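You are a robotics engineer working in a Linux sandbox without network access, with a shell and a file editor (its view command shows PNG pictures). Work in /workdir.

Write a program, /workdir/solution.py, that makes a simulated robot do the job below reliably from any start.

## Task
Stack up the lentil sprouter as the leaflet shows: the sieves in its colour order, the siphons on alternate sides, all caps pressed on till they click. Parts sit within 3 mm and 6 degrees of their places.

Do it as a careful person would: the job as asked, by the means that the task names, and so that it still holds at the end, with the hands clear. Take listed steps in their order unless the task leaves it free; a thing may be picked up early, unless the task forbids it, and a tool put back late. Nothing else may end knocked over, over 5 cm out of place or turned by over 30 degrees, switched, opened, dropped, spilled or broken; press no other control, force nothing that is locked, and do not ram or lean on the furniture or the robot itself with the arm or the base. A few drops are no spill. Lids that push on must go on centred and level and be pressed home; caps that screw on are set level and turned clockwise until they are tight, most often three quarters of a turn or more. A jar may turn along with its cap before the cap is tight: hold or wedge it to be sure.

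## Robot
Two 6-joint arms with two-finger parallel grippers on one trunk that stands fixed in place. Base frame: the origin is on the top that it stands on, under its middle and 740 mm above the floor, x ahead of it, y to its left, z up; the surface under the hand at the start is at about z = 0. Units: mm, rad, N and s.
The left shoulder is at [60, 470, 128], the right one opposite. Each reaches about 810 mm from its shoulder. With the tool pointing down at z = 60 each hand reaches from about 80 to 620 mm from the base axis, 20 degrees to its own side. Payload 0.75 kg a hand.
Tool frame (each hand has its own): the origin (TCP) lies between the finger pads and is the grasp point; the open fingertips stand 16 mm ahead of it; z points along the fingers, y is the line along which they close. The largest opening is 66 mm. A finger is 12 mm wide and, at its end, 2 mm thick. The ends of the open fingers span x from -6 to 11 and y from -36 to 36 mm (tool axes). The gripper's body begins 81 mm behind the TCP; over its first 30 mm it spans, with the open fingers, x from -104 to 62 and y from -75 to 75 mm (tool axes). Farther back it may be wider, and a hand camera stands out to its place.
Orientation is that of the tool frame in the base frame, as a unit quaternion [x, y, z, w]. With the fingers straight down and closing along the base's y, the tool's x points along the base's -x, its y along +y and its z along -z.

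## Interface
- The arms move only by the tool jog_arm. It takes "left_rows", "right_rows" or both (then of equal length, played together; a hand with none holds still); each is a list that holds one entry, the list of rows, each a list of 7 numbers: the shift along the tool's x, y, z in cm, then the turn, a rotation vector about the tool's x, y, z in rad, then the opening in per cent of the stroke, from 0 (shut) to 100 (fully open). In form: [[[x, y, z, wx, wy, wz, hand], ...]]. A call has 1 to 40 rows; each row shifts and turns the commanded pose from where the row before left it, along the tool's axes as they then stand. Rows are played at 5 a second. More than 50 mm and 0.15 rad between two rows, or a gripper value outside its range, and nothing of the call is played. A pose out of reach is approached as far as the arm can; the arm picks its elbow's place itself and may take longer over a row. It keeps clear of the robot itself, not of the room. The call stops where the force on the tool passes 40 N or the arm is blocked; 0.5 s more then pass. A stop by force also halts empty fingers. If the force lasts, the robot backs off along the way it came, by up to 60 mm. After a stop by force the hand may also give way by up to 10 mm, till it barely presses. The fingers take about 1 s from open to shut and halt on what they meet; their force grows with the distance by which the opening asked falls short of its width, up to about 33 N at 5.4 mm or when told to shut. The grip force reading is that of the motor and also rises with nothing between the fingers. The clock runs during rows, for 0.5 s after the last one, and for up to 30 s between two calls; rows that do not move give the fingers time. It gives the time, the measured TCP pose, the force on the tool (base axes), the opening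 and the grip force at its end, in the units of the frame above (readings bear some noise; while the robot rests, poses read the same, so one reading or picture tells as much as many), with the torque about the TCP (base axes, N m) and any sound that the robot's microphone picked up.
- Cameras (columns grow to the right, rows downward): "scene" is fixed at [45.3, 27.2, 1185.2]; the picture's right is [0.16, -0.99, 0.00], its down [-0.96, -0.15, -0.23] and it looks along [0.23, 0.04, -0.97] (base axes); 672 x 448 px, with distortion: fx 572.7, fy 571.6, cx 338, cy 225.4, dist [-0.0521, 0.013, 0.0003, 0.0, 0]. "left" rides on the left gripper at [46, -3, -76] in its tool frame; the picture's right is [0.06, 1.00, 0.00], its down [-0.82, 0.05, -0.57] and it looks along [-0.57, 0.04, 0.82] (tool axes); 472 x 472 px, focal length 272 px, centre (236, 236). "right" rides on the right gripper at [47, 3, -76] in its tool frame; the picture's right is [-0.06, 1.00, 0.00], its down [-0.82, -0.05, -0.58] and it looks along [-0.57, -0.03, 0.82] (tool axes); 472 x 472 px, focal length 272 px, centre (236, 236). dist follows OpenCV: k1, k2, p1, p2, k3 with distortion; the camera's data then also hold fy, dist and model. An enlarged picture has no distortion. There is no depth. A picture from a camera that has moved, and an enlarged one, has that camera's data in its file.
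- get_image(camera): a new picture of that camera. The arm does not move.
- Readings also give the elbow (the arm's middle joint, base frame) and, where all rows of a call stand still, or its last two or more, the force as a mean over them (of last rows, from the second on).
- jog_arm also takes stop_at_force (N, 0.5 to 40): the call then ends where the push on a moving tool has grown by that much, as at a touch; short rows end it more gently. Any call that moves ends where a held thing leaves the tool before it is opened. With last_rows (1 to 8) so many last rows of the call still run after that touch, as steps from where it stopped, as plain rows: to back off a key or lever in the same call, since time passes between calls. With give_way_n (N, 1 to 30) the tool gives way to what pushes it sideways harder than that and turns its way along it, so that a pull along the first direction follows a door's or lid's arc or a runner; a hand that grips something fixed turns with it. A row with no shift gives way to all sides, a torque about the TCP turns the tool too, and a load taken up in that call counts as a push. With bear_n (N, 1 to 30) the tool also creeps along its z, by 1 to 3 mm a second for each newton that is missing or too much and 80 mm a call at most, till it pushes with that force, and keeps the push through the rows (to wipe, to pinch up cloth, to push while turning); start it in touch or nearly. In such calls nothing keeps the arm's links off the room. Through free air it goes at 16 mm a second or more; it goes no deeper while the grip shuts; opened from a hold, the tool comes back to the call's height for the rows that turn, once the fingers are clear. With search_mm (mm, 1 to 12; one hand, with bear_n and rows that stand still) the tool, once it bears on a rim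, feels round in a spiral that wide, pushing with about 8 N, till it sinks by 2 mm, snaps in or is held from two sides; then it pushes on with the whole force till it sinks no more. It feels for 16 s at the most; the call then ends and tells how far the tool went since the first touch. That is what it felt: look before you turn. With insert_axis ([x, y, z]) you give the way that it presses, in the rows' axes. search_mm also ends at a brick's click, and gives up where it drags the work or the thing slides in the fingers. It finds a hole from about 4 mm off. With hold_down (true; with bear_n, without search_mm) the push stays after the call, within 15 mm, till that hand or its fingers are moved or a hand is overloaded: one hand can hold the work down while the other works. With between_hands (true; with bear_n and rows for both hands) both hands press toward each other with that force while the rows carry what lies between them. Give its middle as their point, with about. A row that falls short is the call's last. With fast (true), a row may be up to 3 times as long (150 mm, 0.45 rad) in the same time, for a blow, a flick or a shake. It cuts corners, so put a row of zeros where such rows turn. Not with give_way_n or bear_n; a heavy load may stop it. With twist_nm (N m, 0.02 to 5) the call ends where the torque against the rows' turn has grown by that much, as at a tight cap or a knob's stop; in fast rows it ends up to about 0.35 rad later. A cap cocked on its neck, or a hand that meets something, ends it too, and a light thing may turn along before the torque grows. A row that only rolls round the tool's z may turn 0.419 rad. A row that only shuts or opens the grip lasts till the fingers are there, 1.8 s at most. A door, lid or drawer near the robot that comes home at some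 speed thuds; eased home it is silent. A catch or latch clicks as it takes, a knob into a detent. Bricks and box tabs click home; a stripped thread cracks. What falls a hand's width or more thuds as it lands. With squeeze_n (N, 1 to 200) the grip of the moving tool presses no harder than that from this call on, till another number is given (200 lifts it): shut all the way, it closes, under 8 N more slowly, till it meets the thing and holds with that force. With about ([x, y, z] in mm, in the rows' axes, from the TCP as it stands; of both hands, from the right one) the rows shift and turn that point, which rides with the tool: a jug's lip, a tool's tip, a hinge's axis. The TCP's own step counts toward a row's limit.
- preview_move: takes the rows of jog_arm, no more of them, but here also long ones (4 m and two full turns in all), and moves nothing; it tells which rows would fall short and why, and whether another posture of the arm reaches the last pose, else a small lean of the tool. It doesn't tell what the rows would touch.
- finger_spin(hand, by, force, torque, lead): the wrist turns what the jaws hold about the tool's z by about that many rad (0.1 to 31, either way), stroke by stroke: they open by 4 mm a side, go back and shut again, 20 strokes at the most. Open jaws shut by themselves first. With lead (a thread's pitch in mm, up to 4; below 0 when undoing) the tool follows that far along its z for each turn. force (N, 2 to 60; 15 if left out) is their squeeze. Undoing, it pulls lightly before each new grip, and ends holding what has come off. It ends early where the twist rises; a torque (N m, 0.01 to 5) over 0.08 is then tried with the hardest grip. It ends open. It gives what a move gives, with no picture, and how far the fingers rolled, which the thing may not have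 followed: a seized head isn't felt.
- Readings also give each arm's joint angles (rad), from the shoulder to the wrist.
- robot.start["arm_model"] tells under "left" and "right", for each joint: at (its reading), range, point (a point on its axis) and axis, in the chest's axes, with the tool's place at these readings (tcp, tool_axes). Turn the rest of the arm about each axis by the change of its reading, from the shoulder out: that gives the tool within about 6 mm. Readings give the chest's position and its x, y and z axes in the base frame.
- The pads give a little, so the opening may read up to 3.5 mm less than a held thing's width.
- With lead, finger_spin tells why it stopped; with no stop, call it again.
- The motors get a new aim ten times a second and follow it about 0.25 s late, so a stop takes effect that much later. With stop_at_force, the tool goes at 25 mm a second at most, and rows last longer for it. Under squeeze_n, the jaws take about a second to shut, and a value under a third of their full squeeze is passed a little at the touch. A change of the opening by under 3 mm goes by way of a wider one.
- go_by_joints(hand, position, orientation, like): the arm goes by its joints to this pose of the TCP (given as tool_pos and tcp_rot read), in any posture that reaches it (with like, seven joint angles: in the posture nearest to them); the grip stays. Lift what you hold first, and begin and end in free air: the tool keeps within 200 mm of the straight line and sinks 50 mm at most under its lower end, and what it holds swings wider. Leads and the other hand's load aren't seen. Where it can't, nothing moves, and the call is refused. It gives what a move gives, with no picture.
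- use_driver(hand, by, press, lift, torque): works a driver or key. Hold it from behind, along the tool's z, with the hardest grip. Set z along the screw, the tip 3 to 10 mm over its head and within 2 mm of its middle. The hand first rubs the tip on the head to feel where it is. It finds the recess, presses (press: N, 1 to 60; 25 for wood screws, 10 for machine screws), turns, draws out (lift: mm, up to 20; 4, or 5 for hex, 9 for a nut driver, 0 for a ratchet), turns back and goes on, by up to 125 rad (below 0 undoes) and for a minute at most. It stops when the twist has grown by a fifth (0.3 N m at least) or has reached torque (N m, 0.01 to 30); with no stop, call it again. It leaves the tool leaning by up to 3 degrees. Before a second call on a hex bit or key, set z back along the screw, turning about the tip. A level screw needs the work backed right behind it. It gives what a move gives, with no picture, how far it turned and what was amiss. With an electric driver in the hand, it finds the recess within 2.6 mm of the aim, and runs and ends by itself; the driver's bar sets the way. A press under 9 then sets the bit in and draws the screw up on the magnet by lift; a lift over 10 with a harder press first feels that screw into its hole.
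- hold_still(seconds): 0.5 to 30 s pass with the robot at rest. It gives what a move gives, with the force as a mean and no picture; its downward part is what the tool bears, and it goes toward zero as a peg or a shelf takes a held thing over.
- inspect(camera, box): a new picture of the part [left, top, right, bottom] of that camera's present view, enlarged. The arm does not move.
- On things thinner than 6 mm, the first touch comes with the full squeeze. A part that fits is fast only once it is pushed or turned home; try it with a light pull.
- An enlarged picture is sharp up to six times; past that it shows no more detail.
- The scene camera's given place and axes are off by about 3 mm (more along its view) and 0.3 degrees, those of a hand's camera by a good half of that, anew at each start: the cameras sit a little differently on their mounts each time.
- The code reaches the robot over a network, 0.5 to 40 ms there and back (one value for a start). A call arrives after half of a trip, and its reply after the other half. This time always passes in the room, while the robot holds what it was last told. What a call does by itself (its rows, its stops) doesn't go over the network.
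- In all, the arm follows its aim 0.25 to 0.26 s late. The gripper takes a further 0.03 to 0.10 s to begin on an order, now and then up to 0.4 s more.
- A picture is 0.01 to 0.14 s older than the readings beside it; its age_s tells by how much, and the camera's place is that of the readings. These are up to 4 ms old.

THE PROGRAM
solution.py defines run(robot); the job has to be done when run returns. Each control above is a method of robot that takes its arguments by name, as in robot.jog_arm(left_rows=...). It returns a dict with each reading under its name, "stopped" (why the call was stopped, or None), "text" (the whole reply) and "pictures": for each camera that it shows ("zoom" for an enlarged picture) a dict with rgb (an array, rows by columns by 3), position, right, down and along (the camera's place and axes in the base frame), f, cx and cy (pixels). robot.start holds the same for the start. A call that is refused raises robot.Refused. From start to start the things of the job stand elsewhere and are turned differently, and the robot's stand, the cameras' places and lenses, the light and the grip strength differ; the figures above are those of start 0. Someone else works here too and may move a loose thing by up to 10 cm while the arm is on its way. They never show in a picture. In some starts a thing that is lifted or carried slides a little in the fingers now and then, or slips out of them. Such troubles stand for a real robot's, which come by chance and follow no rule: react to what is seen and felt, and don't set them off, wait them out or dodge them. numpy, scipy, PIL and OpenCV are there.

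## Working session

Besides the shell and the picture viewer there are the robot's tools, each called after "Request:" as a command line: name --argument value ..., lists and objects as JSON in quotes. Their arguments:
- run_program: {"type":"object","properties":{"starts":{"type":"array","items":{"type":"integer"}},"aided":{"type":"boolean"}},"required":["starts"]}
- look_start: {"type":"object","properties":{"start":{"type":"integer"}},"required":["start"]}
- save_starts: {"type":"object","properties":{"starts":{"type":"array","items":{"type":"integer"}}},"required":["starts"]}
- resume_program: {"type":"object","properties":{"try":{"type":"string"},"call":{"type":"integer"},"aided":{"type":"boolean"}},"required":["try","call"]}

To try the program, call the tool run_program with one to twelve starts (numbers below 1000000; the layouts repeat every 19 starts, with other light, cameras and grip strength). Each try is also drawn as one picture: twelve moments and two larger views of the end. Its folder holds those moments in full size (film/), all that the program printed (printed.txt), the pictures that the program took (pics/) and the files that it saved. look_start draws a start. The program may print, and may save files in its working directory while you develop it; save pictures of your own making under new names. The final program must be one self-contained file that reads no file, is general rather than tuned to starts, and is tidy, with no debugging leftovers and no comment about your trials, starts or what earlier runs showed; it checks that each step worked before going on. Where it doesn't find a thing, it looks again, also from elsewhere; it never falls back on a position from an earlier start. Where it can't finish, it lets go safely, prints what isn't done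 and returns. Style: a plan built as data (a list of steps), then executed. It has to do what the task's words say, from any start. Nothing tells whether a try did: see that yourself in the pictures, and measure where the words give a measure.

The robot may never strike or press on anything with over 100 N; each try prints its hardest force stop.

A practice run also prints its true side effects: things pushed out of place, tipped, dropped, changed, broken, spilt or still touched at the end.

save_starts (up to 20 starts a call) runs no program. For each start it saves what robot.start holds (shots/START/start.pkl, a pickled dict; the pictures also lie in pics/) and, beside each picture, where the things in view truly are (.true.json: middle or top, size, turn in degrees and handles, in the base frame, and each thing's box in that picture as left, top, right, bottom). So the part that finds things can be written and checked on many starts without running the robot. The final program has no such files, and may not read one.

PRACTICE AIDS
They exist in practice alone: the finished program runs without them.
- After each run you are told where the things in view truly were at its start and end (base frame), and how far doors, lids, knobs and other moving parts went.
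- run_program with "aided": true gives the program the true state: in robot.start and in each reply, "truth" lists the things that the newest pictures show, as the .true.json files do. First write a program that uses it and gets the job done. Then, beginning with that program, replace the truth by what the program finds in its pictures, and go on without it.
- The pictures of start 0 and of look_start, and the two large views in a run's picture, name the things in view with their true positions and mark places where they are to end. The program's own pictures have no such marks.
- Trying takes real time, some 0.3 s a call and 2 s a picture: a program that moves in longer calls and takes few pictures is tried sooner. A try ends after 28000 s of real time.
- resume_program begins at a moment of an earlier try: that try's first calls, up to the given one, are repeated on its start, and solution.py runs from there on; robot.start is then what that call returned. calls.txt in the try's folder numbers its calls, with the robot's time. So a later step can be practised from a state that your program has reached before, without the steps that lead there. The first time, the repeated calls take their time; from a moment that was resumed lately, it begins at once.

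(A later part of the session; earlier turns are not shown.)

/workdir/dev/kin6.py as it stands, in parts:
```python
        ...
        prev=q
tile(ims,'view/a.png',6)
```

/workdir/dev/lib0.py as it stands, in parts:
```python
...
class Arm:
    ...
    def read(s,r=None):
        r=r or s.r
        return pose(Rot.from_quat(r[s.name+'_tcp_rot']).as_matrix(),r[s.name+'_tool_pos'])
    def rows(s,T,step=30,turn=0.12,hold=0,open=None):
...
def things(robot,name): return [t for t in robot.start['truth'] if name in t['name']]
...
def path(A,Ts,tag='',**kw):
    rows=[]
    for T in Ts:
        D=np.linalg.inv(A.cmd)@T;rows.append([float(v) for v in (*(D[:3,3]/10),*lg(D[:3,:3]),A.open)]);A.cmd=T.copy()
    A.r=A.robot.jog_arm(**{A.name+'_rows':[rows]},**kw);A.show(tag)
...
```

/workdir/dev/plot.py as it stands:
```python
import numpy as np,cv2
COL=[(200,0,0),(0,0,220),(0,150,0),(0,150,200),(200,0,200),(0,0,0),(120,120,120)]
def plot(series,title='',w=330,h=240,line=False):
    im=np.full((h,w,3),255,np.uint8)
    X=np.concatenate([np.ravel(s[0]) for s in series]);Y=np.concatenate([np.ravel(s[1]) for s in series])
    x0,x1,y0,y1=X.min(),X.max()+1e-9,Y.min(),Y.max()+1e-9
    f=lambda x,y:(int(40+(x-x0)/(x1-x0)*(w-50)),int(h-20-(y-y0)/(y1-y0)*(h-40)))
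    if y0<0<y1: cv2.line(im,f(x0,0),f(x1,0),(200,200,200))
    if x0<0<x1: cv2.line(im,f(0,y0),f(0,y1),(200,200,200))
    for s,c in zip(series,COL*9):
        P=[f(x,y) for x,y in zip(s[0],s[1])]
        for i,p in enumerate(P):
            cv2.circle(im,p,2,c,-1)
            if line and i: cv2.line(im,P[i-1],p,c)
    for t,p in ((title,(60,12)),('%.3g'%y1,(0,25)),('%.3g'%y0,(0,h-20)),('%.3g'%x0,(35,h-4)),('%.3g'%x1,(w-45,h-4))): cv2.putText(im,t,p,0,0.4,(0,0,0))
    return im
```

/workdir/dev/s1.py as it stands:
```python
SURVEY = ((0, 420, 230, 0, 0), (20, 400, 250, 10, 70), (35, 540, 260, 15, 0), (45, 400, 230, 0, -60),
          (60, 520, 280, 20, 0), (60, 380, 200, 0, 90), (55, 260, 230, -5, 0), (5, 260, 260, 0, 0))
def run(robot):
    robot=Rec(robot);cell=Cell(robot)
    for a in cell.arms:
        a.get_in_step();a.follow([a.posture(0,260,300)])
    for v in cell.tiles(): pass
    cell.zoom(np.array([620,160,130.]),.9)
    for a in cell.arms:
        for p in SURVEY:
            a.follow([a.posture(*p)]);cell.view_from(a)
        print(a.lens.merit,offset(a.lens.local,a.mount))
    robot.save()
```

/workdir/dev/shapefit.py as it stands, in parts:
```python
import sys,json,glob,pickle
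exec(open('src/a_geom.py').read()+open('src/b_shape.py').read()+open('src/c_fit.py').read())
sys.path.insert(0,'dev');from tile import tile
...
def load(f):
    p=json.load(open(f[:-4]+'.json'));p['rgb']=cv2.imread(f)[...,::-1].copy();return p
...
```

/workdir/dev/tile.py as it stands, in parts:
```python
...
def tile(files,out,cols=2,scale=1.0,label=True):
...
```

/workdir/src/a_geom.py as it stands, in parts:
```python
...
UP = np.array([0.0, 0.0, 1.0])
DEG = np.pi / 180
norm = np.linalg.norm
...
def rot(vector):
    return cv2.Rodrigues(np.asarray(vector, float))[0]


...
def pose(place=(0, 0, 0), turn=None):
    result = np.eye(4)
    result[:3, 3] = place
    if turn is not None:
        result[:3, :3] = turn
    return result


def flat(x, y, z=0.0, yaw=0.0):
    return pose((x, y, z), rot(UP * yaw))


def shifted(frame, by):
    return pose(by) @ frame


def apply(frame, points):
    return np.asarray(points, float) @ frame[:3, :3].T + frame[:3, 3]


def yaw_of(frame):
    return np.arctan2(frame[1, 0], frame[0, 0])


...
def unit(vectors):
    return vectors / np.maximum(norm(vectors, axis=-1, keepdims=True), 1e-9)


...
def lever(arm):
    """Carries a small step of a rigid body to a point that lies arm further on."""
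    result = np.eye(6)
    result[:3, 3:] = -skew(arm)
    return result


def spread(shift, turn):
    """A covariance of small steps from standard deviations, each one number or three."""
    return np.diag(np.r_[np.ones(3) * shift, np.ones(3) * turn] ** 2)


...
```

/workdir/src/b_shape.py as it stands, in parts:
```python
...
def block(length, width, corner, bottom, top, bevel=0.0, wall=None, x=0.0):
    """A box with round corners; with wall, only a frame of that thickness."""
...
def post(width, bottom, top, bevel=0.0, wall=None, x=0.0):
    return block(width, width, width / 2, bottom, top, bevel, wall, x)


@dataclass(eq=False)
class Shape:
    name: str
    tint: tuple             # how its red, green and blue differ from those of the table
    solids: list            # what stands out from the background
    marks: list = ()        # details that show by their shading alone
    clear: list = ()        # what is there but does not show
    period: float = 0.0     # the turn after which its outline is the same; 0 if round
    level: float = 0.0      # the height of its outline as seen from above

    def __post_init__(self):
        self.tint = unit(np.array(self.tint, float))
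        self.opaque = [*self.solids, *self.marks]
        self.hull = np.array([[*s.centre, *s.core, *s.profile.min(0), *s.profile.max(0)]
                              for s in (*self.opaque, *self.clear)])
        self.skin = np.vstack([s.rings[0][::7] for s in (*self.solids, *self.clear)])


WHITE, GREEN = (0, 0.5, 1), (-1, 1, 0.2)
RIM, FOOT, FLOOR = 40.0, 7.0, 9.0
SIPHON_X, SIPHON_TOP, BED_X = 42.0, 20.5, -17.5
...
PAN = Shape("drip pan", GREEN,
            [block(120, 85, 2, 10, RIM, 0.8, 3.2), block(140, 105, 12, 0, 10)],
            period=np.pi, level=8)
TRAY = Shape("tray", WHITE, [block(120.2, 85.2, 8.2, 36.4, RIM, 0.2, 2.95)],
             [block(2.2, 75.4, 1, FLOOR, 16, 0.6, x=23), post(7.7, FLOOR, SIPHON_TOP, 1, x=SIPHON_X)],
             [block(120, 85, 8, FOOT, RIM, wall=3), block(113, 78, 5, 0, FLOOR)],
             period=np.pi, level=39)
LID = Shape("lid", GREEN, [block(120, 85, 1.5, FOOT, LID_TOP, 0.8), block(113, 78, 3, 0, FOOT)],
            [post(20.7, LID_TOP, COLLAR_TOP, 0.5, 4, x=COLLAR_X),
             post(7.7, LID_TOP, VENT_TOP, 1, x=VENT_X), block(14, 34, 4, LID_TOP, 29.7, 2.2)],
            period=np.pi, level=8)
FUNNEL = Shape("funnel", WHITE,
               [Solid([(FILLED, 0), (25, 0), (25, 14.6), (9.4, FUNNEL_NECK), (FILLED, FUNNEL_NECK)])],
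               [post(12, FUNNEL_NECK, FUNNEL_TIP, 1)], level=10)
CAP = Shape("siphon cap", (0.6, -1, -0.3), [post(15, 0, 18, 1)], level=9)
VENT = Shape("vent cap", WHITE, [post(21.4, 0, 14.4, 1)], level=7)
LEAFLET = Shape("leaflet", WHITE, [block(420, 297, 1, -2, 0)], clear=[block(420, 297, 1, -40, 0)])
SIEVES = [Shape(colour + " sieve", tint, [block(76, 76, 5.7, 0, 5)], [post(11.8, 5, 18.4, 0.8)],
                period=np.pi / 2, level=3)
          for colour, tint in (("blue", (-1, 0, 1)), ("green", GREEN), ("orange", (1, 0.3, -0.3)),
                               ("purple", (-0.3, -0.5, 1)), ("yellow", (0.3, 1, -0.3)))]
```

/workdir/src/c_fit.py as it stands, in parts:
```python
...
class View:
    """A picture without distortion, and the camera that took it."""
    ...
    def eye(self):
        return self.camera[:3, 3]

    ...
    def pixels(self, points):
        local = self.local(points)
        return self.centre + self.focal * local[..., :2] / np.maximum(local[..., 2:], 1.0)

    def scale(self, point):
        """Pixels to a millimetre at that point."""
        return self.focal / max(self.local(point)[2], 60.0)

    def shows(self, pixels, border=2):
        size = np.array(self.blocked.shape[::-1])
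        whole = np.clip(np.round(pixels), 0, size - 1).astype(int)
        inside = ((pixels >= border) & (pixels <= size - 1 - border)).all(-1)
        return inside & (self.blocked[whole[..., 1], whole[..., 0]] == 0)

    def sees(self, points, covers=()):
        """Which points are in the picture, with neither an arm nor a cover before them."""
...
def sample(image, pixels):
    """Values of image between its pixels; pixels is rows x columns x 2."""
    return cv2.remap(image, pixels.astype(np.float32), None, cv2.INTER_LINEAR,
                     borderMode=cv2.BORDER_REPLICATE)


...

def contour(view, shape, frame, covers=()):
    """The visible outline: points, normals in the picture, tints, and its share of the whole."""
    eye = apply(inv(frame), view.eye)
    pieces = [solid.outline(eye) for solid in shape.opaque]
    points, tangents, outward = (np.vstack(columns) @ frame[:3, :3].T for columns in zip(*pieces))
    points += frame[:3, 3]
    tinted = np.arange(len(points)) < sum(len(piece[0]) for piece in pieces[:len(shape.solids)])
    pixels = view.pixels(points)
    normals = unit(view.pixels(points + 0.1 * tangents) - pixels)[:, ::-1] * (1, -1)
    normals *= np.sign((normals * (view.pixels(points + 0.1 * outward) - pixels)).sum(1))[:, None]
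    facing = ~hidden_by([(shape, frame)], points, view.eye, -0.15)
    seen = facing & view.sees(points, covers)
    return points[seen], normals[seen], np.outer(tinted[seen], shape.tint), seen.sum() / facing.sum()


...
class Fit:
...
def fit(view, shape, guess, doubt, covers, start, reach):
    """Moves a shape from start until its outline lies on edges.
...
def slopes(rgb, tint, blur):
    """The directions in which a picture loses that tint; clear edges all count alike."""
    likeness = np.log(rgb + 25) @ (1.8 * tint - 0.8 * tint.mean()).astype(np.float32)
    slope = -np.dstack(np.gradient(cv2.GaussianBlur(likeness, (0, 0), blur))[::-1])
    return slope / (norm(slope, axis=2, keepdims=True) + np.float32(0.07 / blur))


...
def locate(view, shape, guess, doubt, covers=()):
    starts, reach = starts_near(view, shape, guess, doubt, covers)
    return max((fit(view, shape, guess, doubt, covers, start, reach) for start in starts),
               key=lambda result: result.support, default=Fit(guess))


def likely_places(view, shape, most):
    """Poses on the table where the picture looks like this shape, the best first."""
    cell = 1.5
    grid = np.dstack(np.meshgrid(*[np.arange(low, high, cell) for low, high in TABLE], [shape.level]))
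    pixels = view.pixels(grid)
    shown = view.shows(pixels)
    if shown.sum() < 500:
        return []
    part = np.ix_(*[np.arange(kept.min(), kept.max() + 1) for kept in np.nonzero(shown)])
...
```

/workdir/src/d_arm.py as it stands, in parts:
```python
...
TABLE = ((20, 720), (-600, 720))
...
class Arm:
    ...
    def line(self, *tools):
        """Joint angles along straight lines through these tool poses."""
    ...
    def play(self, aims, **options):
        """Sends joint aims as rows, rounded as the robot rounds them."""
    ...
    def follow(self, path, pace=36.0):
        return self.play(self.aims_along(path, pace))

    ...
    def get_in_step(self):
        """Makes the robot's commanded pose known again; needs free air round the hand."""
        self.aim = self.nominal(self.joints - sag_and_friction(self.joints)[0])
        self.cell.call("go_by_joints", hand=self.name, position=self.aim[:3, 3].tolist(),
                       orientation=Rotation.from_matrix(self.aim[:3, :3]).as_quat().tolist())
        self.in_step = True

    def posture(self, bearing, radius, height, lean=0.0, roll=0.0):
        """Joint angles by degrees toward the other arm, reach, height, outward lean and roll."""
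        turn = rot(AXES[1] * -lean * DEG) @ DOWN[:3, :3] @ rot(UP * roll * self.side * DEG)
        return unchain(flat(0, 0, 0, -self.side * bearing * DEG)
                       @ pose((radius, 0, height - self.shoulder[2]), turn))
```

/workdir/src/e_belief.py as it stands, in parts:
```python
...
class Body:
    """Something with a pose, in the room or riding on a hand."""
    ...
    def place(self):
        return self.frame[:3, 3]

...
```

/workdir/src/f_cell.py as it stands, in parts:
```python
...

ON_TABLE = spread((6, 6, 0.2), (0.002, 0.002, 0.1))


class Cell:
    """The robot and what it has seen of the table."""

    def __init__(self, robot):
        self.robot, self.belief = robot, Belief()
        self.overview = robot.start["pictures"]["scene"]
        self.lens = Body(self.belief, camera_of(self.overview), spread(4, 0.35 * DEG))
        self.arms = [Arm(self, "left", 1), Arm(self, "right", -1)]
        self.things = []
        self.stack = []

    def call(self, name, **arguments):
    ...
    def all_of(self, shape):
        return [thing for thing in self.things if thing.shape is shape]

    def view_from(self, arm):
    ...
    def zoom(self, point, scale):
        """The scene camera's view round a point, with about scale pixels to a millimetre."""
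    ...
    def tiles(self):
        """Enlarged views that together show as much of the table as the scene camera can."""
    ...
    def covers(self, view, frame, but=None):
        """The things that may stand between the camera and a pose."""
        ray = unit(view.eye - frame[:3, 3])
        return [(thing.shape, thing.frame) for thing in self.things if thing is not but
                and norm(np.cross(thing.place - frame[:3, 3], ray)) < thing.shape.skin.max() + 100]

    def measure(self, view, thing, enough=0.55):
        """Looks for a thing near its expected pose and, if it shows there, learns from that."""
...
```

Request:
run_program --starts '[1,21,19,24,25,30,31,32,33,34,35]' --aided true

```text
start 1: the program ran to its end; ended at 57 s after 45 calls; force stops 0; side effects: none; picture: runs/014_start1/film.png
truly, at the start (base frame, mm): drip pan middle [358.0, 35.0, 20.0], turned -90.0 degrees; sprouting tray middle [151.0, -112.0, 20.0], turned -78.0 degrees; green seed sieve middle [420.0, 303.0, 9.0], turned -113.0 degrees; sprouting tray middle [185.0, -270.0, 20.0], turned -139.0 degrees; orange seed sieve middle [289.0, 187.0, 9.0], turned -100.0 degrees; sprouting tray middle [376.0, -138.0, 20.0], turned -87.0 degrees; blue seed sieve middle [474.0, 495.0, 9.0], turned -27.0 degrees; sprouting tray middle [358.0, -310.0, 20.0], turned -93.0 degrees; yellow seed sieve middle [445.0, 163.0, 9.0], turned -109.0 degrees; sprouting tray middle [520.0, -161.0, 20.0], turned -92.0 degrees; purple seed sieve middle [337.0, 334.0, 9.0], turned -108.0 degrees; sprouter lid middle [497.0, -348.0, 15.0], turned -69.0 degrees; watering funnel middle [207.0, 13.0, 21.0], turned -85.0 degrees; siphon cap middle [168.0, 190.0, 9.0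], turned 43.0 degrees; siphon cap middle [208.0, 153.0, 9.0], turned -81.0 degrees; siphon cap middle [236.0, 367.0, 9.0], turned -61.0 degrees
truly, at the end (base frame, mm): drip pan middle [358.0, 35.0, 20.0], turned -90.0 degrees; sprouting tray middle [151.0, -112.0, 20.0], turned -78.0 degrees; green seed sieve middle [420.0, 303.0, 9.0], turned -113.0 degrees; sprouting tray middle [185.0, -270.0, 20.0], turned -139.0 degrees; orange seed sieve middle [289.0, 187.0, 9.0], turned -100.0 degrees; sprouting tray middle [376.0, -138.0, 20.0], turned -87.0 degrees; blue seed sieve middle [474.0, 495.0, 9.0], turned -27.0 degrees; sprouting tray middle [358.0, -310.0, 20.0], turned -93.0 degrees; yellow seed sieve middle [445.0, 163.0, 9.0], turned -109.0 degrees; sprouting tray middle [520.0, -161.0, 20.0], turned -92.0 degrees; purple seed sieve middle [337.0, 334.0, 9.0], turned -108.0 degrees; sprouter lid middle [497.0, -348.0, 15.0], turned -69.0 degrees; watering funnel middle [207.0, 13.0, 21.0], turned -85.0 degrees; siphon cap middle [168.0, 190.0, 9.0], turned 43.0 degrees; siphon cap middle [208.0, 153.0, 9.0], turned -81.0 degrees; siphon cap middle [236.0, 367.0, 9.0], turned -61.0 degrees
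3.9758276560652215 [ 3.61 -2.76 -1.54 -0.    0.   -0.  ]
3.9895026759593852 [ 0.24  0.96 -2.76 -0.   -0.    0.  ]

start 21: the program ran to its end; ended at 60 s after 48 calls; force stops 0; side effects: none; picture: runs/014_start21/film.png
truly, at the start (base frame, mm): drip pan middle [393.0, -1.0, 20.0], turned -90.0 degrees; sprouting tray middle [123.0, -83.0, 20.0], turned 76.0 degrees; green seed sieve middle [442.0, 249.0, 9.0], turned -83.0 degrees; sprouting tray middle [185.0, -263.0, 20.0], turned -50.0 degrees; orange seed sieve middle [320.0, 172.0, 9.0], turned -95.0 degrees; sprouting tray middle [414.0, -179.0, 20.0], turned -84.0 degrees; blue seed sieve middle [147.0, 240.0, 9.0], turned 1.0 degrees; sprouting tray middle [426.0, -342.0, 20.0], turned -112.0 degrees; yellow seed sieve middle [474.0, 141.0, 9.0], turned -91.0 degrees; sprouting tray middle [578.0, -276.0, 20.0], turned -75.0 degrees; purple seed sieve middle [326.0, 299.0, 9.0], turned -94.0 degrees; sprouter lid middle [522.0, -439.0, 15.0], turned 59.0 degrees; watering funnel middle [229.0, -10.0, 21.0], turned -71.0 degrees; siphon cap middle [310.0, -134.0, 9.0], turned -52.0 degrees; siphon cap middle [331.0, -101.0, 9.0], turned 162.0 degrees; siphon cap middle [261.0, -138.0, 9.0], turned 136.0 degrees
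truly, at the end (base frame, mm): drip pan middle [393.0, -1.0, 20.0], turned -90.0 degrees; sprouting tray middle [123.0, -83.0, 20.0], turned 76.0 degrees; green seed sieve middle [442.0, 249.0, 9.0], turned -83.0 degrees; sprouting tray middle [185.0, -263.0, 20.0], turned -50.0 degrees; orange seed sieve middle [320.0, 172.0, 9.0], turned -95.0 degrees; sprouting tray middle [414.0, -179.0, 20.0], turned -84.0 degrees; blue seed sieve middle [147.0, 240.0, 9.0], turned 1.0 degrees; sprouting tray middle [426.0, -342.0, 20.0], turned -112.0 degrees; yellow seed sieve middle [474.0, 141.0, 9.0], turned -91.0 degrees; sprouting tray middle [578.0, -276.0, 20.0], turned -75.0 degrees; purple seed sieve middle [326.0, 299.0, 9.0], turned -94.0 degrees; sprouter lid middle [522.0, -439.0, 15.0], turned 59.0 degrees; watering funnel middle [229.0, -10.0, 21.0], turned -71.0 degrees; siphon cap middle [310.0, -134.0, 9.0], turned -52.0 degrees; siphon cap middle [331.0, -101.0, 9.0], turned 162.0 degrees; siphon cap middle [261.0, -138.0, 9.0], turned 136.0 degrees
3.9657392720145204 [-0.78 -0.85  1.64 -0.01  0.   -0.  ]
3.989595272021579 [ 0.13  1.13 -0.92  0.   -0.    0.01]

start 19: the program ran to its end; ended at 58 s after 45 calls; force stops 0; side effects: none; picture: runs/014_start19/film.png
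truly, at the start (base frame, mm): 
truly, at the end (base frame, mm): 
3.989606266571602 [ 0.76 -1.03  1.77 -0.01  0.   -0.  ]
3.8733663221047228 [-0.38  1.36  2.93  0.   -0.   -0.  ]

start 24: the program ran to its end; ended at 60 s after 46 calls; force stops 0; side effects: none; picture: runs/014_start24/film.png
truly, at the start (base frame, mm): 
truly, at the end (base frame, mm): 
3.9911283606766887 [ 3.31 -0.87  0.4  -0.   -0.   -0.  ]
3.0 [-0.62  0.77 -1.97  0.   -0.    0.  ]

start 25: the program ran to its end; ended at 61 s after 44 calls; force stops 0; side effects: none; picture: runs/014_start25/film.png
truly, at the start (base frame, mm): 
truly, at the end (base frame, mm): 
3.979000913237709 [-1.1  -1.18 -0.9  -0.    0.   -0.01]
3.0 [-0.44  0.88 -0.73  0.   -0.   -0.  ]

start 30: the program ran to its end; ended at 60 s after 45 calls; force stops 0; side effects: none; picture: runs/014_start30/film.png
truly, at the start (base frame, mm): 
truly, at the end (base frame, mm): 
3.9591938736748724 [-0.63  0.09  1.17 -0.    0.    0.  ]
3.9883427747176583 [-0.02  1.09  2.47  0.    0.    0.  ]

start 31: the program ran to its end; ended at 60 s after 40 calls; force stops 0; side effects: none; picture: runs/014_start31/film.png
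truly, at the start (base frame, mm): 
truly, at the end (base frame, mm): 
3.0 [-1.6   0.44 -3.12 -0.   -0.   -0.01]
3.9766626737681805 [ 0.36  0.3  -2.43  0.   -0.   -0.  ]

start 32: the program ran to its end; ended at 61 s after 47 calls; force stops 0; side effects: none; picture: runs/014_start32/film.png
truly, at the start (base frame, mm): 
truly, at the end (base frame, mm): 
3.973949909237653 [ 0.01  0.68 -1.27 -0.    0.   -0.  ]
3.0 [-0.72  0.07 -1.16  0.01 -0.    0.  ]

start 33: the program ran to its end; ended at 61 s after 42 calls; force stops 0; side effects: none; picture: runs/014_start33/film.png
truly, at the start (base frame, mm): 
truly, at the end (base frame, mm): drip pan middle [393.0, -1.0, 20.0], turned -90.0 degrees; sprouting tray middle [224.0, -263.0, 20.0], turned -140.0 degrees; green seed sieve middle [463.0, 248.0, 9.0], turned -63.0 degrees; sprouting tray middle [279.0, -411.0, 20.0], turned 54.0 degrees; orange seed sieve middle [364.0, 158.0, 9.0], turned -96.0 degrees; sprouting tray middle [419.0, -179.0, 20.0], turned -83.0 degrees; blue seed sieve middle [164.0, 51.0, 9.0], turned -150.0 degrees; sprouting tray middle [445.0, -438.0, 20.0], turned 32.0 degrees; yellow seed sieve middle [529.0, 419.0, 9.0], turned -90.0 degrees; sprouting tray middle [518.0, -181.0, 20.0], turned -90.0 degrees; purple seed sieve middle [338.0, 261.0, 9.0], turned -111.0 degrees; sprouter lid middle [623.0, -304.0, 15.0], turned -130.0 degrees; siphon cap middle [337.0, -103.0, 9.0], turned 156.0 degrees; siphon cap middle [233.0, 141.0, 9.0], turned -19.0 degrees; siphon cap middle [117.0, 249.0, 9.0], turned 57.0 degrees; siphon cap middle [204.0, 271.0, 9.0], turned -93.0 degrees
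3.9860085249050345 [ 2.28 -0.25 -0.39 -0.   -0.   -0.01]
3.9890788215632145 [ 0.07 -1.17 -0.59  0.01 -0.    0.  ]

start 34: the program ran to its end; ended at 60 s after 44 calls; force stops 0; side effects: none; picture: runs/014_start34/film.png
truly, at the start (base frame, mm): 
truly, at the end (base frame, mm): 
3.0 [-1.73  2.91  1.71 -0.   -0.   -0.  ]
3.0 [ 1.85 -0.47 -2.9   0.    0.    0.  ]

start 35: the program ran to its end; ended at 60 s after 43 calls; force stops 0; side effects: none; picture: runs/014_start35/film.png
truly, at the start (base frame, mm): 
truly, at the end (base frame, mm): 
3.9709068067923754 [-1.65 -1.88  1.7  -0.   -0.   -0.  ]
3.0 [-1.36 -0.61 -2.34  0.    0.    0.  ]
```

```bash
cd /workdir; cat > dev/play.py <<'E'
import sys,glob,pickle,json,time
exec(compile(''.join(open(f).read() for f in sorted(glob.glob('/workdir/src/*.py'))),'all.py','exec'))
open('/workdir/all.py','w').write(''.join(open(f).read() for f in sorted(glob.glob('/workdir/src/*.py'))))
sys.path.insert(0,'dev');from tile import tile
np.set_printoptions(precision=2,suppress=True,linewidth=200)
cv2.setNumThreads(1)
def load_run(run):
    log=pickle.load(open(f'runs/{run}/log.pkl','rb'));files=sorted(glob.glob(f'runs/{run}/pics/*.png'),key=lambda f:int(f.split('/')[-1].split('_')[0]))
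    files=[f for f in files if '/000_' not in f];k=0
    for n,kw,r in log:
        for c,p in r['pictures'].items():
            if n=='start': p['file']=f'runs/{run}/pics/000_{c}.png'
            elif k<len(files): p['file']=files[k];assert files[k].endswith(c+'.png'),(files[k],c);k+=1
    return log
def fill(r):
    return {**r,'pictures':{c:{**p,'rgb':cv2.imread(p['file'])[...,::-1].copy()} for c,p in r['pictures'].items()}}
class Replay:
    class Refused(Exception): pass
    def __init__(s,run):
        s.log=load_run(run);s.start=fill(s.log[0][2]);s.k=0
    def __getattr__(s,n):
        if n.startswith('_'): raise AttributeError(n)
        def f(**kw):
            s.k+=1;assert s.log[s.k][0]==n,(s.k,n,s.log[s.k][0]);return fill(s.log[s.k][2])
        return f
def draw(view,items,k=1,im=None,col=(255,0,255)):
    if im is None: im=cv2.resize(view.rgb[...,::-1].astype(np.uint8),None,fx=k,fy=k,interpolation=cv2.INTER_CUBIC)
    for shape,frame in items:
        for u in view.pixels(contour(view,shape,frame)[0]): cv2.circle(im,tuple(np.round(((u+.5)*k-.5)*16).astype(int)),8,col,-1,cv2.LINE_AA,4)
    return im
E
cat > dev/d1.py <<'E'
exec(open('dev/play.py').read())
exec(open('dev/s1.py').read().split('def run')[0])
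out=[]
for run in sys.argv[2:]:
    R=Replay(run);cell=Cell(R);t0=time.time()
    for a in cell.arms: a.get_in_step();a.follow([a.posture(0,260,300)])
    views=list(cell.tiles());cell.zoom(np.array([620,160,130.]),.9)
    for a in cell.arms:
        for p in SURVEY: a.follow([a.posture(*p)]);views.append(cell.view_from(a))
    ims=[]
    for i,v in enumerate(views):
        hand=v.lens.hand is not None
        if hand and i%3: continue
        im=draw(v,[])
        for shape,n in [(PAN,1),(TRAY,5),(LID,2),(FUNNEL,2),(CAP,7),(VENT,3)]+[(s,2) for s in SIEVES]:
            for T in likely_places(v,shape,n):
                f=locate(v,shape,T,spread((4,4,6),(.04,.04,.06)) if hand else spread((3,3,.5),(.003,.003,.05)))
                if f.support>.4:
                    u=v.pixels(f.pose[:3,3]+UP*shape.level);w=int(v.scale(f.pose[:3,3])*(shape.skin.max()*1.5+8))
                    crop=cv2.resize(cv2.getRectSubPix(v.rgb[...,::-1].astype(np.uint8),(2*w,2*w),tuple(u)),(48,48),interpolation=cv2.INTER_AREA)
                    out.append(dict(run=run,hand=hand,name=shape.name,pose=f.pose,support=f.support,share=f.share,detail=f.detail,colour=f.colour,crop=crop,scale=v.scale(f.pose[:3,3])))
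    print(run,len(views)-16,round(time.time()-t0))
pickle.dump(out,open(f'dev/det{sys.argv[1]}.pkl','wb'))
E
export OMP_NUM_THREADS=1 OPENBLAS_NUM_THREADS=1; (python3 dev/d1.py A $(cd runs; ls -d 013*) | tr '\n' ';' & python3 dev/d1.py B $(cd runs; ls -d 014*) | tr '\n' ';'; wait)
```

```text
013_start0 10 48;013_start11 8 53;013_start12 8 42;013_start13 6 55;013_start14 8 54;013_start15 11 60;013_start16 7 47;013_start5 8 51;013_start6 8 51;014_start1 8 53;014_start19 8 52;014_start21 11 52;014_start24 9 58;014_start25 7 44;014_start30 8 52;014_start31 3 45;014_start32 10 48;014_start33 5 43;014_start34 7 38;014_start35 6 40;
```

```bash
cd /workdir && cat > dev/d2.py <<'E'
exec(open('dev/play.py').read())
from plot import plot
D=sum((pickle.load(open(f'dev/det{k}.pkl','rb')) for k in 'AB'),[])
ims=[];rows=[]
for n in sorted({d['name'] for d in D}):
    S=sorted([d for d in D if d['name']==n and d['share']>.6],key=lambda d:-d['support'])
    for hand in (0,1):
        H=[d for d in S if d['hand']==hand];row=[]
        for d in [H[int(i)] for i in np.linspace(0,len(H)-1,30)]:
            c=d['crop'].copy();cv2.putText(c,'%d'%(100*d['support']),(0,9),0,.33,(0,255,255));row.append(c)
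        rows.append(np.hstack(row))
cv2.imwrite('view/a.png',np.vstack(rows))
im=np.full((700,900,3),255,np.uint8);COL=dict(drip=(0,90,0),tray=(150,150,150),lid=(0,160,0),funnel=(0,0,0),siphon=(0,0,255),vent=(200,200,0),blue=(255,0,0),green=(0,255,120),orange=(0,140,255),purple=(200,0,200),yellow=(0,220,220))
for d in D:
    if d['share']<.6: continue
    r,g,b=np.log(d['colour']+10);p=(int(350+300*(r-g)),int(480+300*(b-g)*1))
    if d['support']>.85: cv2.circle(im,p,3 if d['hand'] else 2,COL[d['name'].split()[0]],1 if d['hand'] else -1)
    elif d['support']<.6: cv2.drawMarker(im,p,COL[d['name'].split()[0]],1,4)
for k in np.arange(-1.5,1.6,.5): cv2.line(im,(int(350+300*k),0),(int(350+300*k),700),(220,220,220) if k else (0,0,0));cv2.line(im,(0,int(480+300*k)),(900,int(480+300*k)),(220,220,220) if k else (0,0,0))
cv2.imwrite('view/b.png',im)
E
python3 dev/d2.py
```

```text
(no output)
```

View /workdir/view/a.png

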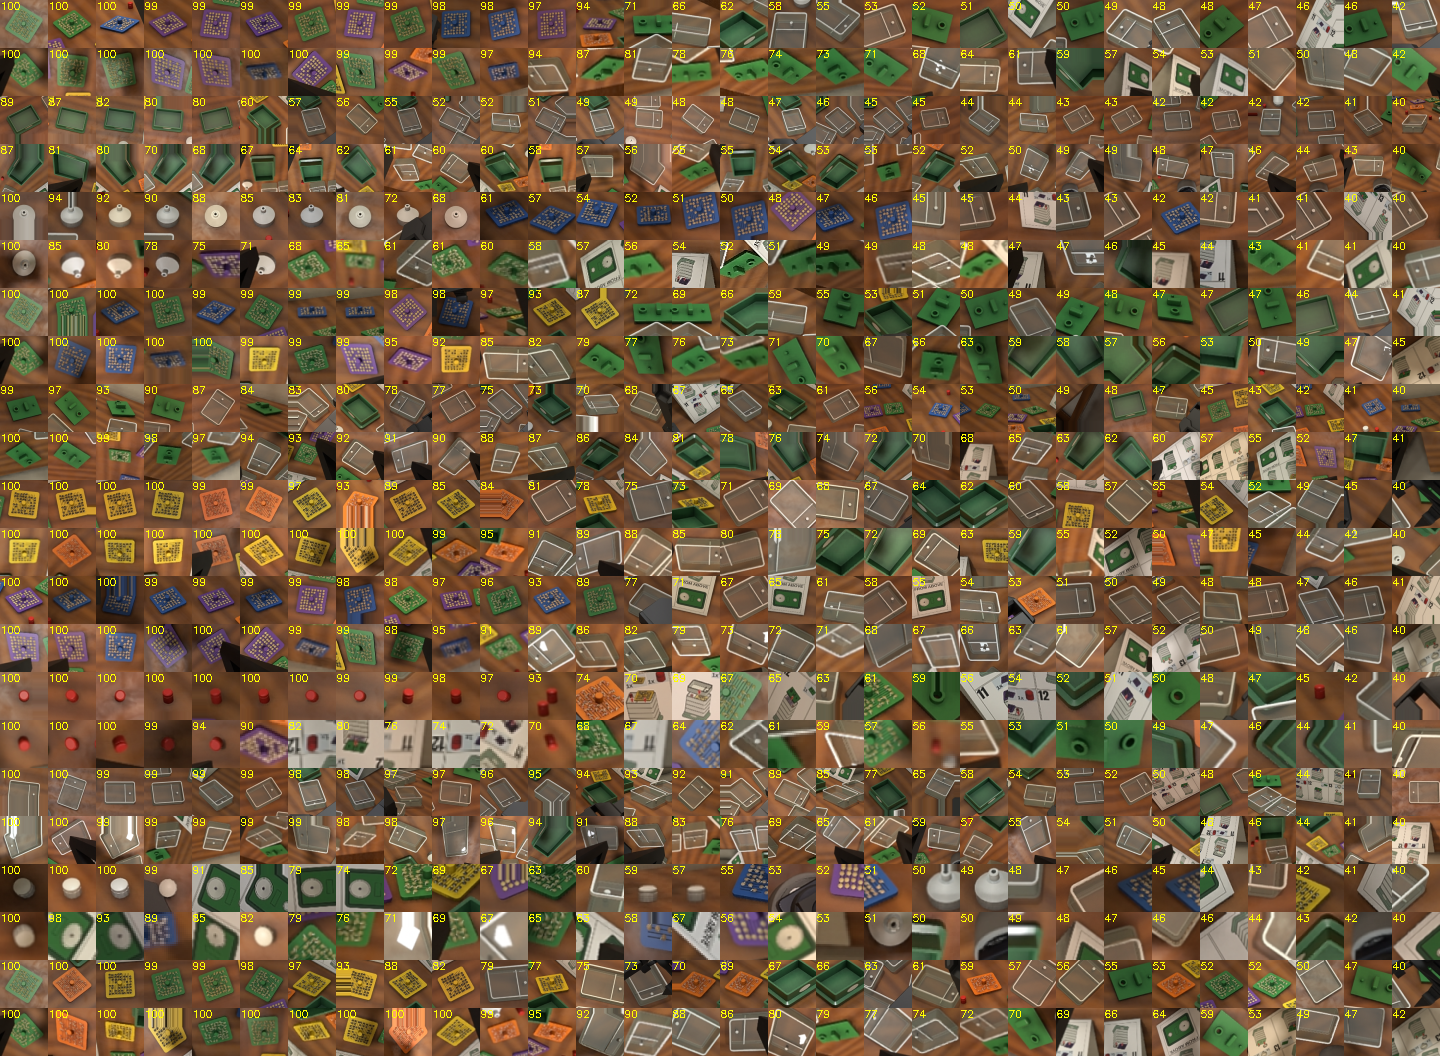

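View /workdir/view/b.png

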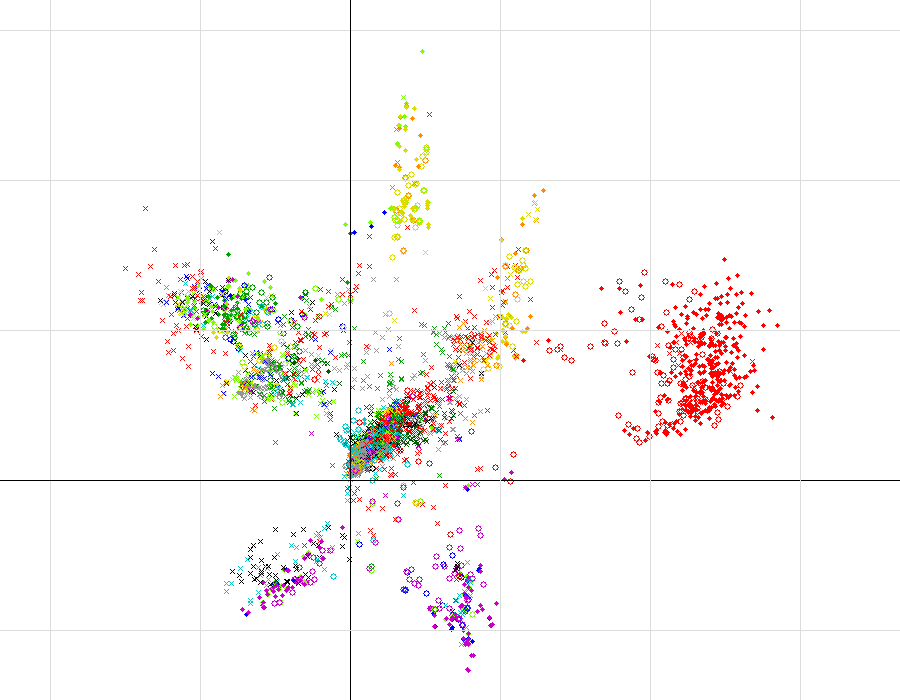

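```bash
cd /workdir && python3 - <<'E'
s=open('src/c_fit.py').read()
s=s[:s.index('def likely_places')]+'''def from_above(view, level, cell=1.5):
    """The picture redrawn as a map of the plane at that height; None if it shows no table."""
    (near, far), (right, left) = TABLE
    grid = np.dstack(np.meshgrid(np.arange(near, far, cell), np.arange(left, right, -cell), [level]))
    pixels = view.pixels(grid)
    shown = view.shows(pixels)
    if shown.sum() < 2000:
        return None
    part = np.ix_(*[np.arange(kept.min(), kept.max() + 1) for kept in np.nonzero(shown)])
    cx, cy = (view.eye - grid[part][0, 0])[:2] * (1, -1) / cell + 0.5
    picture = dict(rgb=sample(view.rgb, pixels[part]), f=(view.eye[2] - level) / cell, cx=cx, cy=cy)
    plan = View(picture, view.lens)
    plan.camera, plan.blocked = pose(view.eye, np.diag([1, -1, -1])), ~shown[part]
    return plan, grid[part]


def likely_places(view, shape, most):
    """Poses on the table where the picture looks like this shape, the best first."""
    mapped = from_above(view, shape.level)
    if mapped is None:
        return []
    plan, grid = mapped
    middle = grid[~plan.blocked].mean(0)
    half = int(1.3 * norm(shape.skin, axis=1).max() * plan.scale(middle)) + 3
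    slope = slopes(plan.rgb, shape.tint, 1.5) * ~plan.blocked[..., None]
    slope = cv2.copyMakeBorder(slope, half, half, half, half, cv2.BORDER_CONSTANT)
    yaws, scores = np.arange(0, max(shape.period, DEG), 5 * DEG), []
    for yaw in yaws:
        points, normals, tints = silhouette(plan, shape, flat(*middle[:2], 0, yaw))
        pixels = plan.pixels(points) - plan.pixels(middle) + 0.7 * normals
        columns, rows = np.clip(np.round(pixels).astype(int).T + half, 0, 2 * half)
        stencil = np.zeros((2 * half + 1, 2 * half + 1, 2), np.float32)
        np.add.at(stencil, (rows, columns), normals * tints.any(1)[:, None] / tints.any(1).sum())
        scores.append(cv2.matchTemplate(slope, stencil, cv2.TM_CCORR))
    best, places = np.max(scores, axis=0), []
    while len(places) < most and best.max() > 0.12:
        row, column = np.unravel_index(best.argmax(), best.shape)
        yaw = yaws[np.argmax([score[row, column] for score in scores])]
        places.append(flat(*grid[row, column, :2], 0, yaw))
        cv2.circle(best, (int(column), int(row)), half // 3 + 2, 0, -1)
    return places


'''
s=s.replace('''def contour(view, shape, frame, covers=()):
    """The visible outline: points, normals in the picture, tints, and its share of the whole."""''','''def silhouette(view, shape, frame):
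    """The outline of a shape and of its marks: points, normals in the picture and tints."""''')
s=s.replace('''    seen = facing & view.sees(points, covers)
    return points[seen], normals[seen], np.outer(tinted[seen], shape.tint), seen.sum() / facing.sum()
''','''    return points[facing], normals[facing], np.outer(tinted[facing], shape.tint)


def contour(view, shape, frame, covers=()):
    """The visible part of the silhouette, and its share of the whole."""
    points, normals, tints = silhouette(view, shape, frame)
    seen = view.sees(points, covers)
    return points[seen], normals[seen], tints[seen], seen.mean()
''')
open('src/c_fit.py','w').write(s)
s=open('src/b_shape.py').read()
s=s.replace('''    tint: tuple             # how its red, green and blue differ from those of the table
''','''    colour: str
''').replace("unit(np.array(self.tint, float))","unit(np.array(COLOURS[self.colour][1], float))")
s=s.replace('''@dataclass(eq=False)
class Shape:''','''# Each colour's hue, as log(red / green) and log(blue / green), and the way in which its
# red, green and blue differ from those of the table.
COLOURS = {"white": ((0.08, -0.12), (0, 0.5, 1)), "red": ((1.1, -0.35), (0.6, -1, -0.3)),
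           "green": ((-0.25, -0.42), (-1, 1, 0.2)), "blue": ((-0.2, 0.3), (-1, 0, 1)),
           "orange": ((0.55, -0.62), (1, 0.3, -0.3)), "purple": ((0.33, 0.33), (-0.3, -0.5, 1)),
           "yellow": ((0.17, -0.88), (0.3, 1, -0.3))}


def colour_of(rgb):
    logs = np.log(rgb + 10)
    hues = logs[..., None, ::2] - logs[..., None, 1:2]
    return np.array(list(COLOURS))[norm(hues - [hue for hue, _ in COLOURS.values()], axis=-1).argmin(-1)]


@dataclass(eq=False)
class Shape:''')
s=s.replace("WHITE, GREEN = (0, 0.5, 1), (-1, 1, 0.2)\n","")
s=s[:s.index("SIEVES =")]+'''SIEVES = {colour: Shape(colour + " sieve", colour, [block(76, 76, 5.7, 0, 5)],
                        [post(11.8, 5, 18.4, 0.8)], period=np.pi / 2, level=3)
          for colour in ("blue", "green", "orange", "purple", "yellow")}
PARTS = {PAN: 1, TRAY: 5, LID: 1, **dict.fromkeys(SIEVES.values(), 1), FUNNEL: 1, VENT: 1, CAP: 5}


'''
s=s.replace("WHITE",'"white"').replace("GREEN",'"green"').replace('"siphon cap", (0.6, -1, -0.3)','"siphon cap", "red"')
open('src/b_shape.py','w').write(s)
s=open('src/f_cell.py').read()
s=s.replace('''ON_TABLE = spread((6, 6, 0.2), (0.002, 0.002, 0.1))
''','''ON_TABLE = spread((6, 6, 0.2), (0.002, 0.002, 0.1))


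def slots_along_y(view, frame):
    """Above zero if a sieve's slots run along its y axis, below zero if along its x axis."""
    ticks = np.arange(-28, 28, 0.5)
    points = apply(frame, np.dstack(np.meshgrid(ticks, ticks, [5.0])))
    if not view.sees(points[::10, ::10].reshape(-1, 3)).all():
        return 0.0
    grey = np.log(sample(view.rgb, view.pixels(points)).mean(2) + 25)
    fine = cv2.GaussianBlur(grey, (0, 0), 0.7) - cv2.GaussianBlur(grey, (0, 0), 1.6)
    across, along = np.median(fine, axis=0).std(), np.median(fine, axis=1).std()
    return (across - along) / (across + along + 0.01)
''')
s=s.rstrip('\n')+'''

    def tell_ends_apart(self, view, thing, found):
        """Turns a thing's pose round if its marks match better that way."""
        turn = flat(0, 0, 0, thing.shape.period)
        if thing.shape in SIEVES.values():
            evidence = slots_along_y(view, found.pose)
        else:
            other = found.pose @ turn
            evidence = found.share * (found.detail - fit(
                view, thing.shape, other, spread(0.3, 0.3 * DEG), (), other, 1).detail)
        thing.facing += evidence * view.scale(thing.place) ** 2
        if thing.facing < 0:
            thing.local, thing.facing = thing.local @ turn, -thing.facing

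    def review(self, view, things=None):
        """Measures the things that a picture should show well; returns the fits."""
        shares = {thing: view.sees(apply(thing.frame, thing.shape.skin)).mean()
                  for thing in things or self.loose() + self.stack[-1:]}
        fits = {}
        for thing in sorted(shares, key=lambda thing: -shares[thing] * len(thing.shape.skin)):
            if shares[thing] > (0 if things else 0.6) and view.scale(thing.place) > 0.5:
                fits[thing] = found = self.measure(view, thing, 0.5 if things else 0.7)
                if found.support > 0.7 and thing.shape.period and thing in self.loose():
                    self.tell_ends_apart(view, thing, found)
        return fits

    def loose(self):
        return [thing for thing in self.things
                if thing.shape not in (LEAFLET, PAN) and not thing.hand and thing not in self.stack]

    def missing(self):
        return [shape for shape, count in PARTS.items() if len(self.all_of(shape)) < count]

    def discover(self, view):
        """Looks all over a picture for the parts that are missing."""
        for shape in self.missing():
            for guess in likely_places(view, shape, PARTS[shape] + 4):
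                if shape not in self.missing() or any(
                        norm(thing.place[:2] - guess[:2, 3]) < 0.5 * (thing.shape.skin.max() + 8)
                        for thing in self.things if not thing.hand):
                    continue
                rates = lever(guess[:3, 3] - view.eye) @ view.lens.rates()
                found = locate(view, shape, guess, ON_TABLE / 4 + rates @ self.belief.doubt @ rates.T,
                               self.covers(view, guess))
                if (found.support > 0.68 and found.support * found.share > 0.6
                        and colour_of(found.colour) == shape.colour):
                    self.add(view, shape, flat(*found.pose[:2, 3], 0, yaw_of(found.pose)), ON_TABLE)

    def add(self, view, shape, frame, doubt):
        thing = Body(self.belief, frame, doubt, shape=shape)
        self.things.append(thing)
        found = self.review(view, [thing]).get(thing, Fit(frame))
        thing.merit = found.support

    def discover_leaflet(self, view):
        """The leaflet leans back somewhere along the far side of the table."""
        facing_robot = flat(0, 0, 0, -90 * DEG) @ pose(turn=rot((60 * DEG, 0, 0)))
        doubt = spread((50, 110, 3), np.array([0.3, 1, 6]) * DEG)
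        found = locate(view, LEAFLET, shifted(facing_robot, (TABLE[0][1] - 110, 60, 140)), doubt)
        if found.support > 0.6 and found.share > 0.35:
            self.add(view, LEAFLET, found.pose, spread(4, DEG))


'''
open('src/f_cell.py','w').write(s)
E
cat > dev/d3.py <<'E'
exec(open('dev/play.py').read())
exec(open('dev/s1.py').read().split('def run')[0])
ims=[];out={}
for run in sys.argv[2:]:
    R=Replay(run);cell=Cell(R);t0=time.time()
    for a in cell.arms: a.get_in_step();a.follow([a.posture(0,260,300)])
    views=list(cell.tiles());v=cell.zoom(np.array([620,160,130.]),.9);cell.discover_leaflet(v)
    for L in cell.all_of(LEAFLET):
        g=np.dstack(np.meshgrid(np.arange(-215,215,1.2),np.arange(155,-155,-1.2),[0.]))
        ims.append(sample(v.rgb,v.pixels(apply(L.frame,g)))[...,::-1].astype(np.uint8));cv2.putText(ims[-1],run,(0,12),0,.5,(0,0,255))
    for v in views: cell.review(v);cell.discover(v)
    m=[s.name for s in cell.missing()];t1=time.time();sup=[]
    for a in cell.arms:
        for p in SURVEY:
            a.follow([a.posture(*p)]);v=cell.view_from(a);sup+=[(t,f.support) for t,f in cell.review(v).items()];cell.discover(v)
    print(run,round(t1-t0),round(time.time()-t1),m,[s.name for s in cell.missing()],[(L.place.round(),round(L.merit,2)) for L in cell.all_of(LEAFLET)],len(sup),'low',[t.shape.name[:3]+'%d'%(100*s) for t,s in sup if s<.7][:14],flush=True)
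    out[run]=([(t.shape.name,t.frame,t.merit,t.facing) for t in cell.things],[a.errors for a in cell.arms])
tile(ims,f'view/{sys.argv[1]}.png',4);pickle.dump(out,open(f'dev/lay{sys.argv[1]}.pkl','wb'))
E
export OMP_NUM_THREADS=1 OPENBLAS_NUM_THREADS=1; (python3 dev/d3.py a $(cd runs; ls -d 013*) & python3 dev/d3.py b $(cd runs; ls -d 014*); wait) 2>&1 | sed 's/np.float64//g; s/array//g' | tail -30
```

```text
013_start0 17 13 ['drip pan'] ['drip pan'] [(([620., 202., 144.]), (1.0))] 51 low ['yel50', 'ora52', 'lid56', 'fun68', 'lid36', 'fun63', 'lid42', 'lid51', 'lid11', 'fun62']
014_start1 23 26 ['drip pan', 'tray'] [] [(([575., 160., 152.]), (1.0))] 49 low ['lid56', 'lid22', 'fun60', 'lid33', 'lid42', 'lid34', 'lid59']
013_start11 20 15 ['drip pan', 'tray'] [] [(([614., 117., 151.]), (1.0))] 62 low ['lid67', 'lid27', 'yel50', 'lid31', 'lid36', 'lid58', 'lid54', 'lid57', 'lid69', 'tra6']
014_start19 17 11 ['drip pan'] ['drip pan'] [(([614., 195., 146.]), (1.0))] 55 low ['lid23', 'lid44', 'lid43', 'lid20', 'lid54', 'lid40']
013_start12 15 12 ['drip pan'] ['drip pan'] [(([625., 191., 145.]), (1.0))] 58 low ['gre49', 'pur52', 'yel49', 'fun28', 'lid53', 'lid39', 'blu13', 'lid39', 'lid51', 'fun46', 'sip61', 'lid17']
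014_start21 17 1 [] [] [(([621., 132., 142.]), (1.0))] 54 low ['sip0']
014_start24 22 5 ['tray', 'lid'] [] [(([615., 135., 148.]), (1.0))] 54 low []
013_start13 21 28 ['drip pan', 'tray', 'vent cap', 'siphon cap'] ['tray', 'vent cap'] [(([619., 108., 140.]), (0.99))] 52 low ['lid0', 'lid17', 'ora42', 'lid14', 'ora50', 'lid9', 'lid24', 'ora43', 'lid35']
014_start25 22 7 ['drip pan', 'tray', 'lid'] [] [(([609., 178., 151.]), (0.99))] 57 low []
013_start14 26 4 ['green sieve', 'purple sieve', 'yellow sieve', 'vent cap'] [] [(([617., 130., 150.]), (1.0))] 60 low ['tra41', 'sip16', 'sip13', 'sip33', 'tra43', 'tra21', 'tra25', 'sip0', 'sip0', 'sip8']
014_start30 23 15 ['drip pan', 'tray'] ['drip pan'] [(([618., 110., 149.]), (1.0))] 64 low ['lid65', 'lid55', 'lid32', 'lid52', 'tra37', 'tra42', 'fun49', 'lid52', 'tra0']
013_start15 17 5 ['blue sieve'] [] [(([611., 290., 145.]), (1.0))] 49 low ['sip60', 'fun52', 'tra55']
014_start31 21 12 ['drip pan', 'tray', 'blue sieve', 'green sieve', 'yellow sieve', 'funnel', 'siphon cap'] [] [(([604., 184., 140.]), (0.94))] 52 low ['fun66', 'fun65', 'fun50']
013_start16 20 14 ['drip pan', 'vent cap', 'siphon cap'] ['drip pan'] [(([619., 128., 148.]), (1.0))] 56 low ['lid67', 'lid24', 'lid25', 'lid63', 'lid6', 'gre46', 'yel57', 'ora44', 'pur42', 'sip11', 'sip13', 'lid40']
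014_start32 23 14 ['drip pan'] ['drip pan'] [(([620., 130., 146.]), (1.0))] 59 low ['lid67', 'pur52', 'lid47', 'lid10', 'lid50', 'lid31', 'lid67', 'sip64', 'sip46', 'lid34']
013_start5 21 28 ['drip pan', 'tray'] ['drip pan'] [(([616., 140., 153.]), (1.0))] 55 low ['gre47', 'yel37', 'pur48', 'sip0', 'pur43', 'yel47', 'sip9', 'tra35', 'tra19', 'tra0', 'sip0', 'ora26', 'sip0', 'tra41']
014_start33 30 17 ['drip pan', 'tray', 'green sieve', 'orange sieve', 'purple sieve', 'yellow sieve', 'funnel', 'vent cap', 'siphon cap'] ['funnel'] [(([618., 115., 140.]), (0.99))] 49 low ['sip51', 'sip40', 'sip0', 'sip0', 'sip0', 'sip0']
014_start34 11 2 [] [] [(([613., 290., 145.]), (1.0))] 51 low []
013_start6 18 24 ['drip pan', 'tray'] ['drip pan'] [(([619., 190., 158.]), (1.0))] 56 low ['tra43', 'lid55', 'sip22', 'tra28', 'lid48', 'pur43', 'sip1', 'lid46', 'lid53', 'lid41']
014_start35 12 8 ['drip pan'] [] [(([632., 121., 143.]), (1.0))] 54 low []
```

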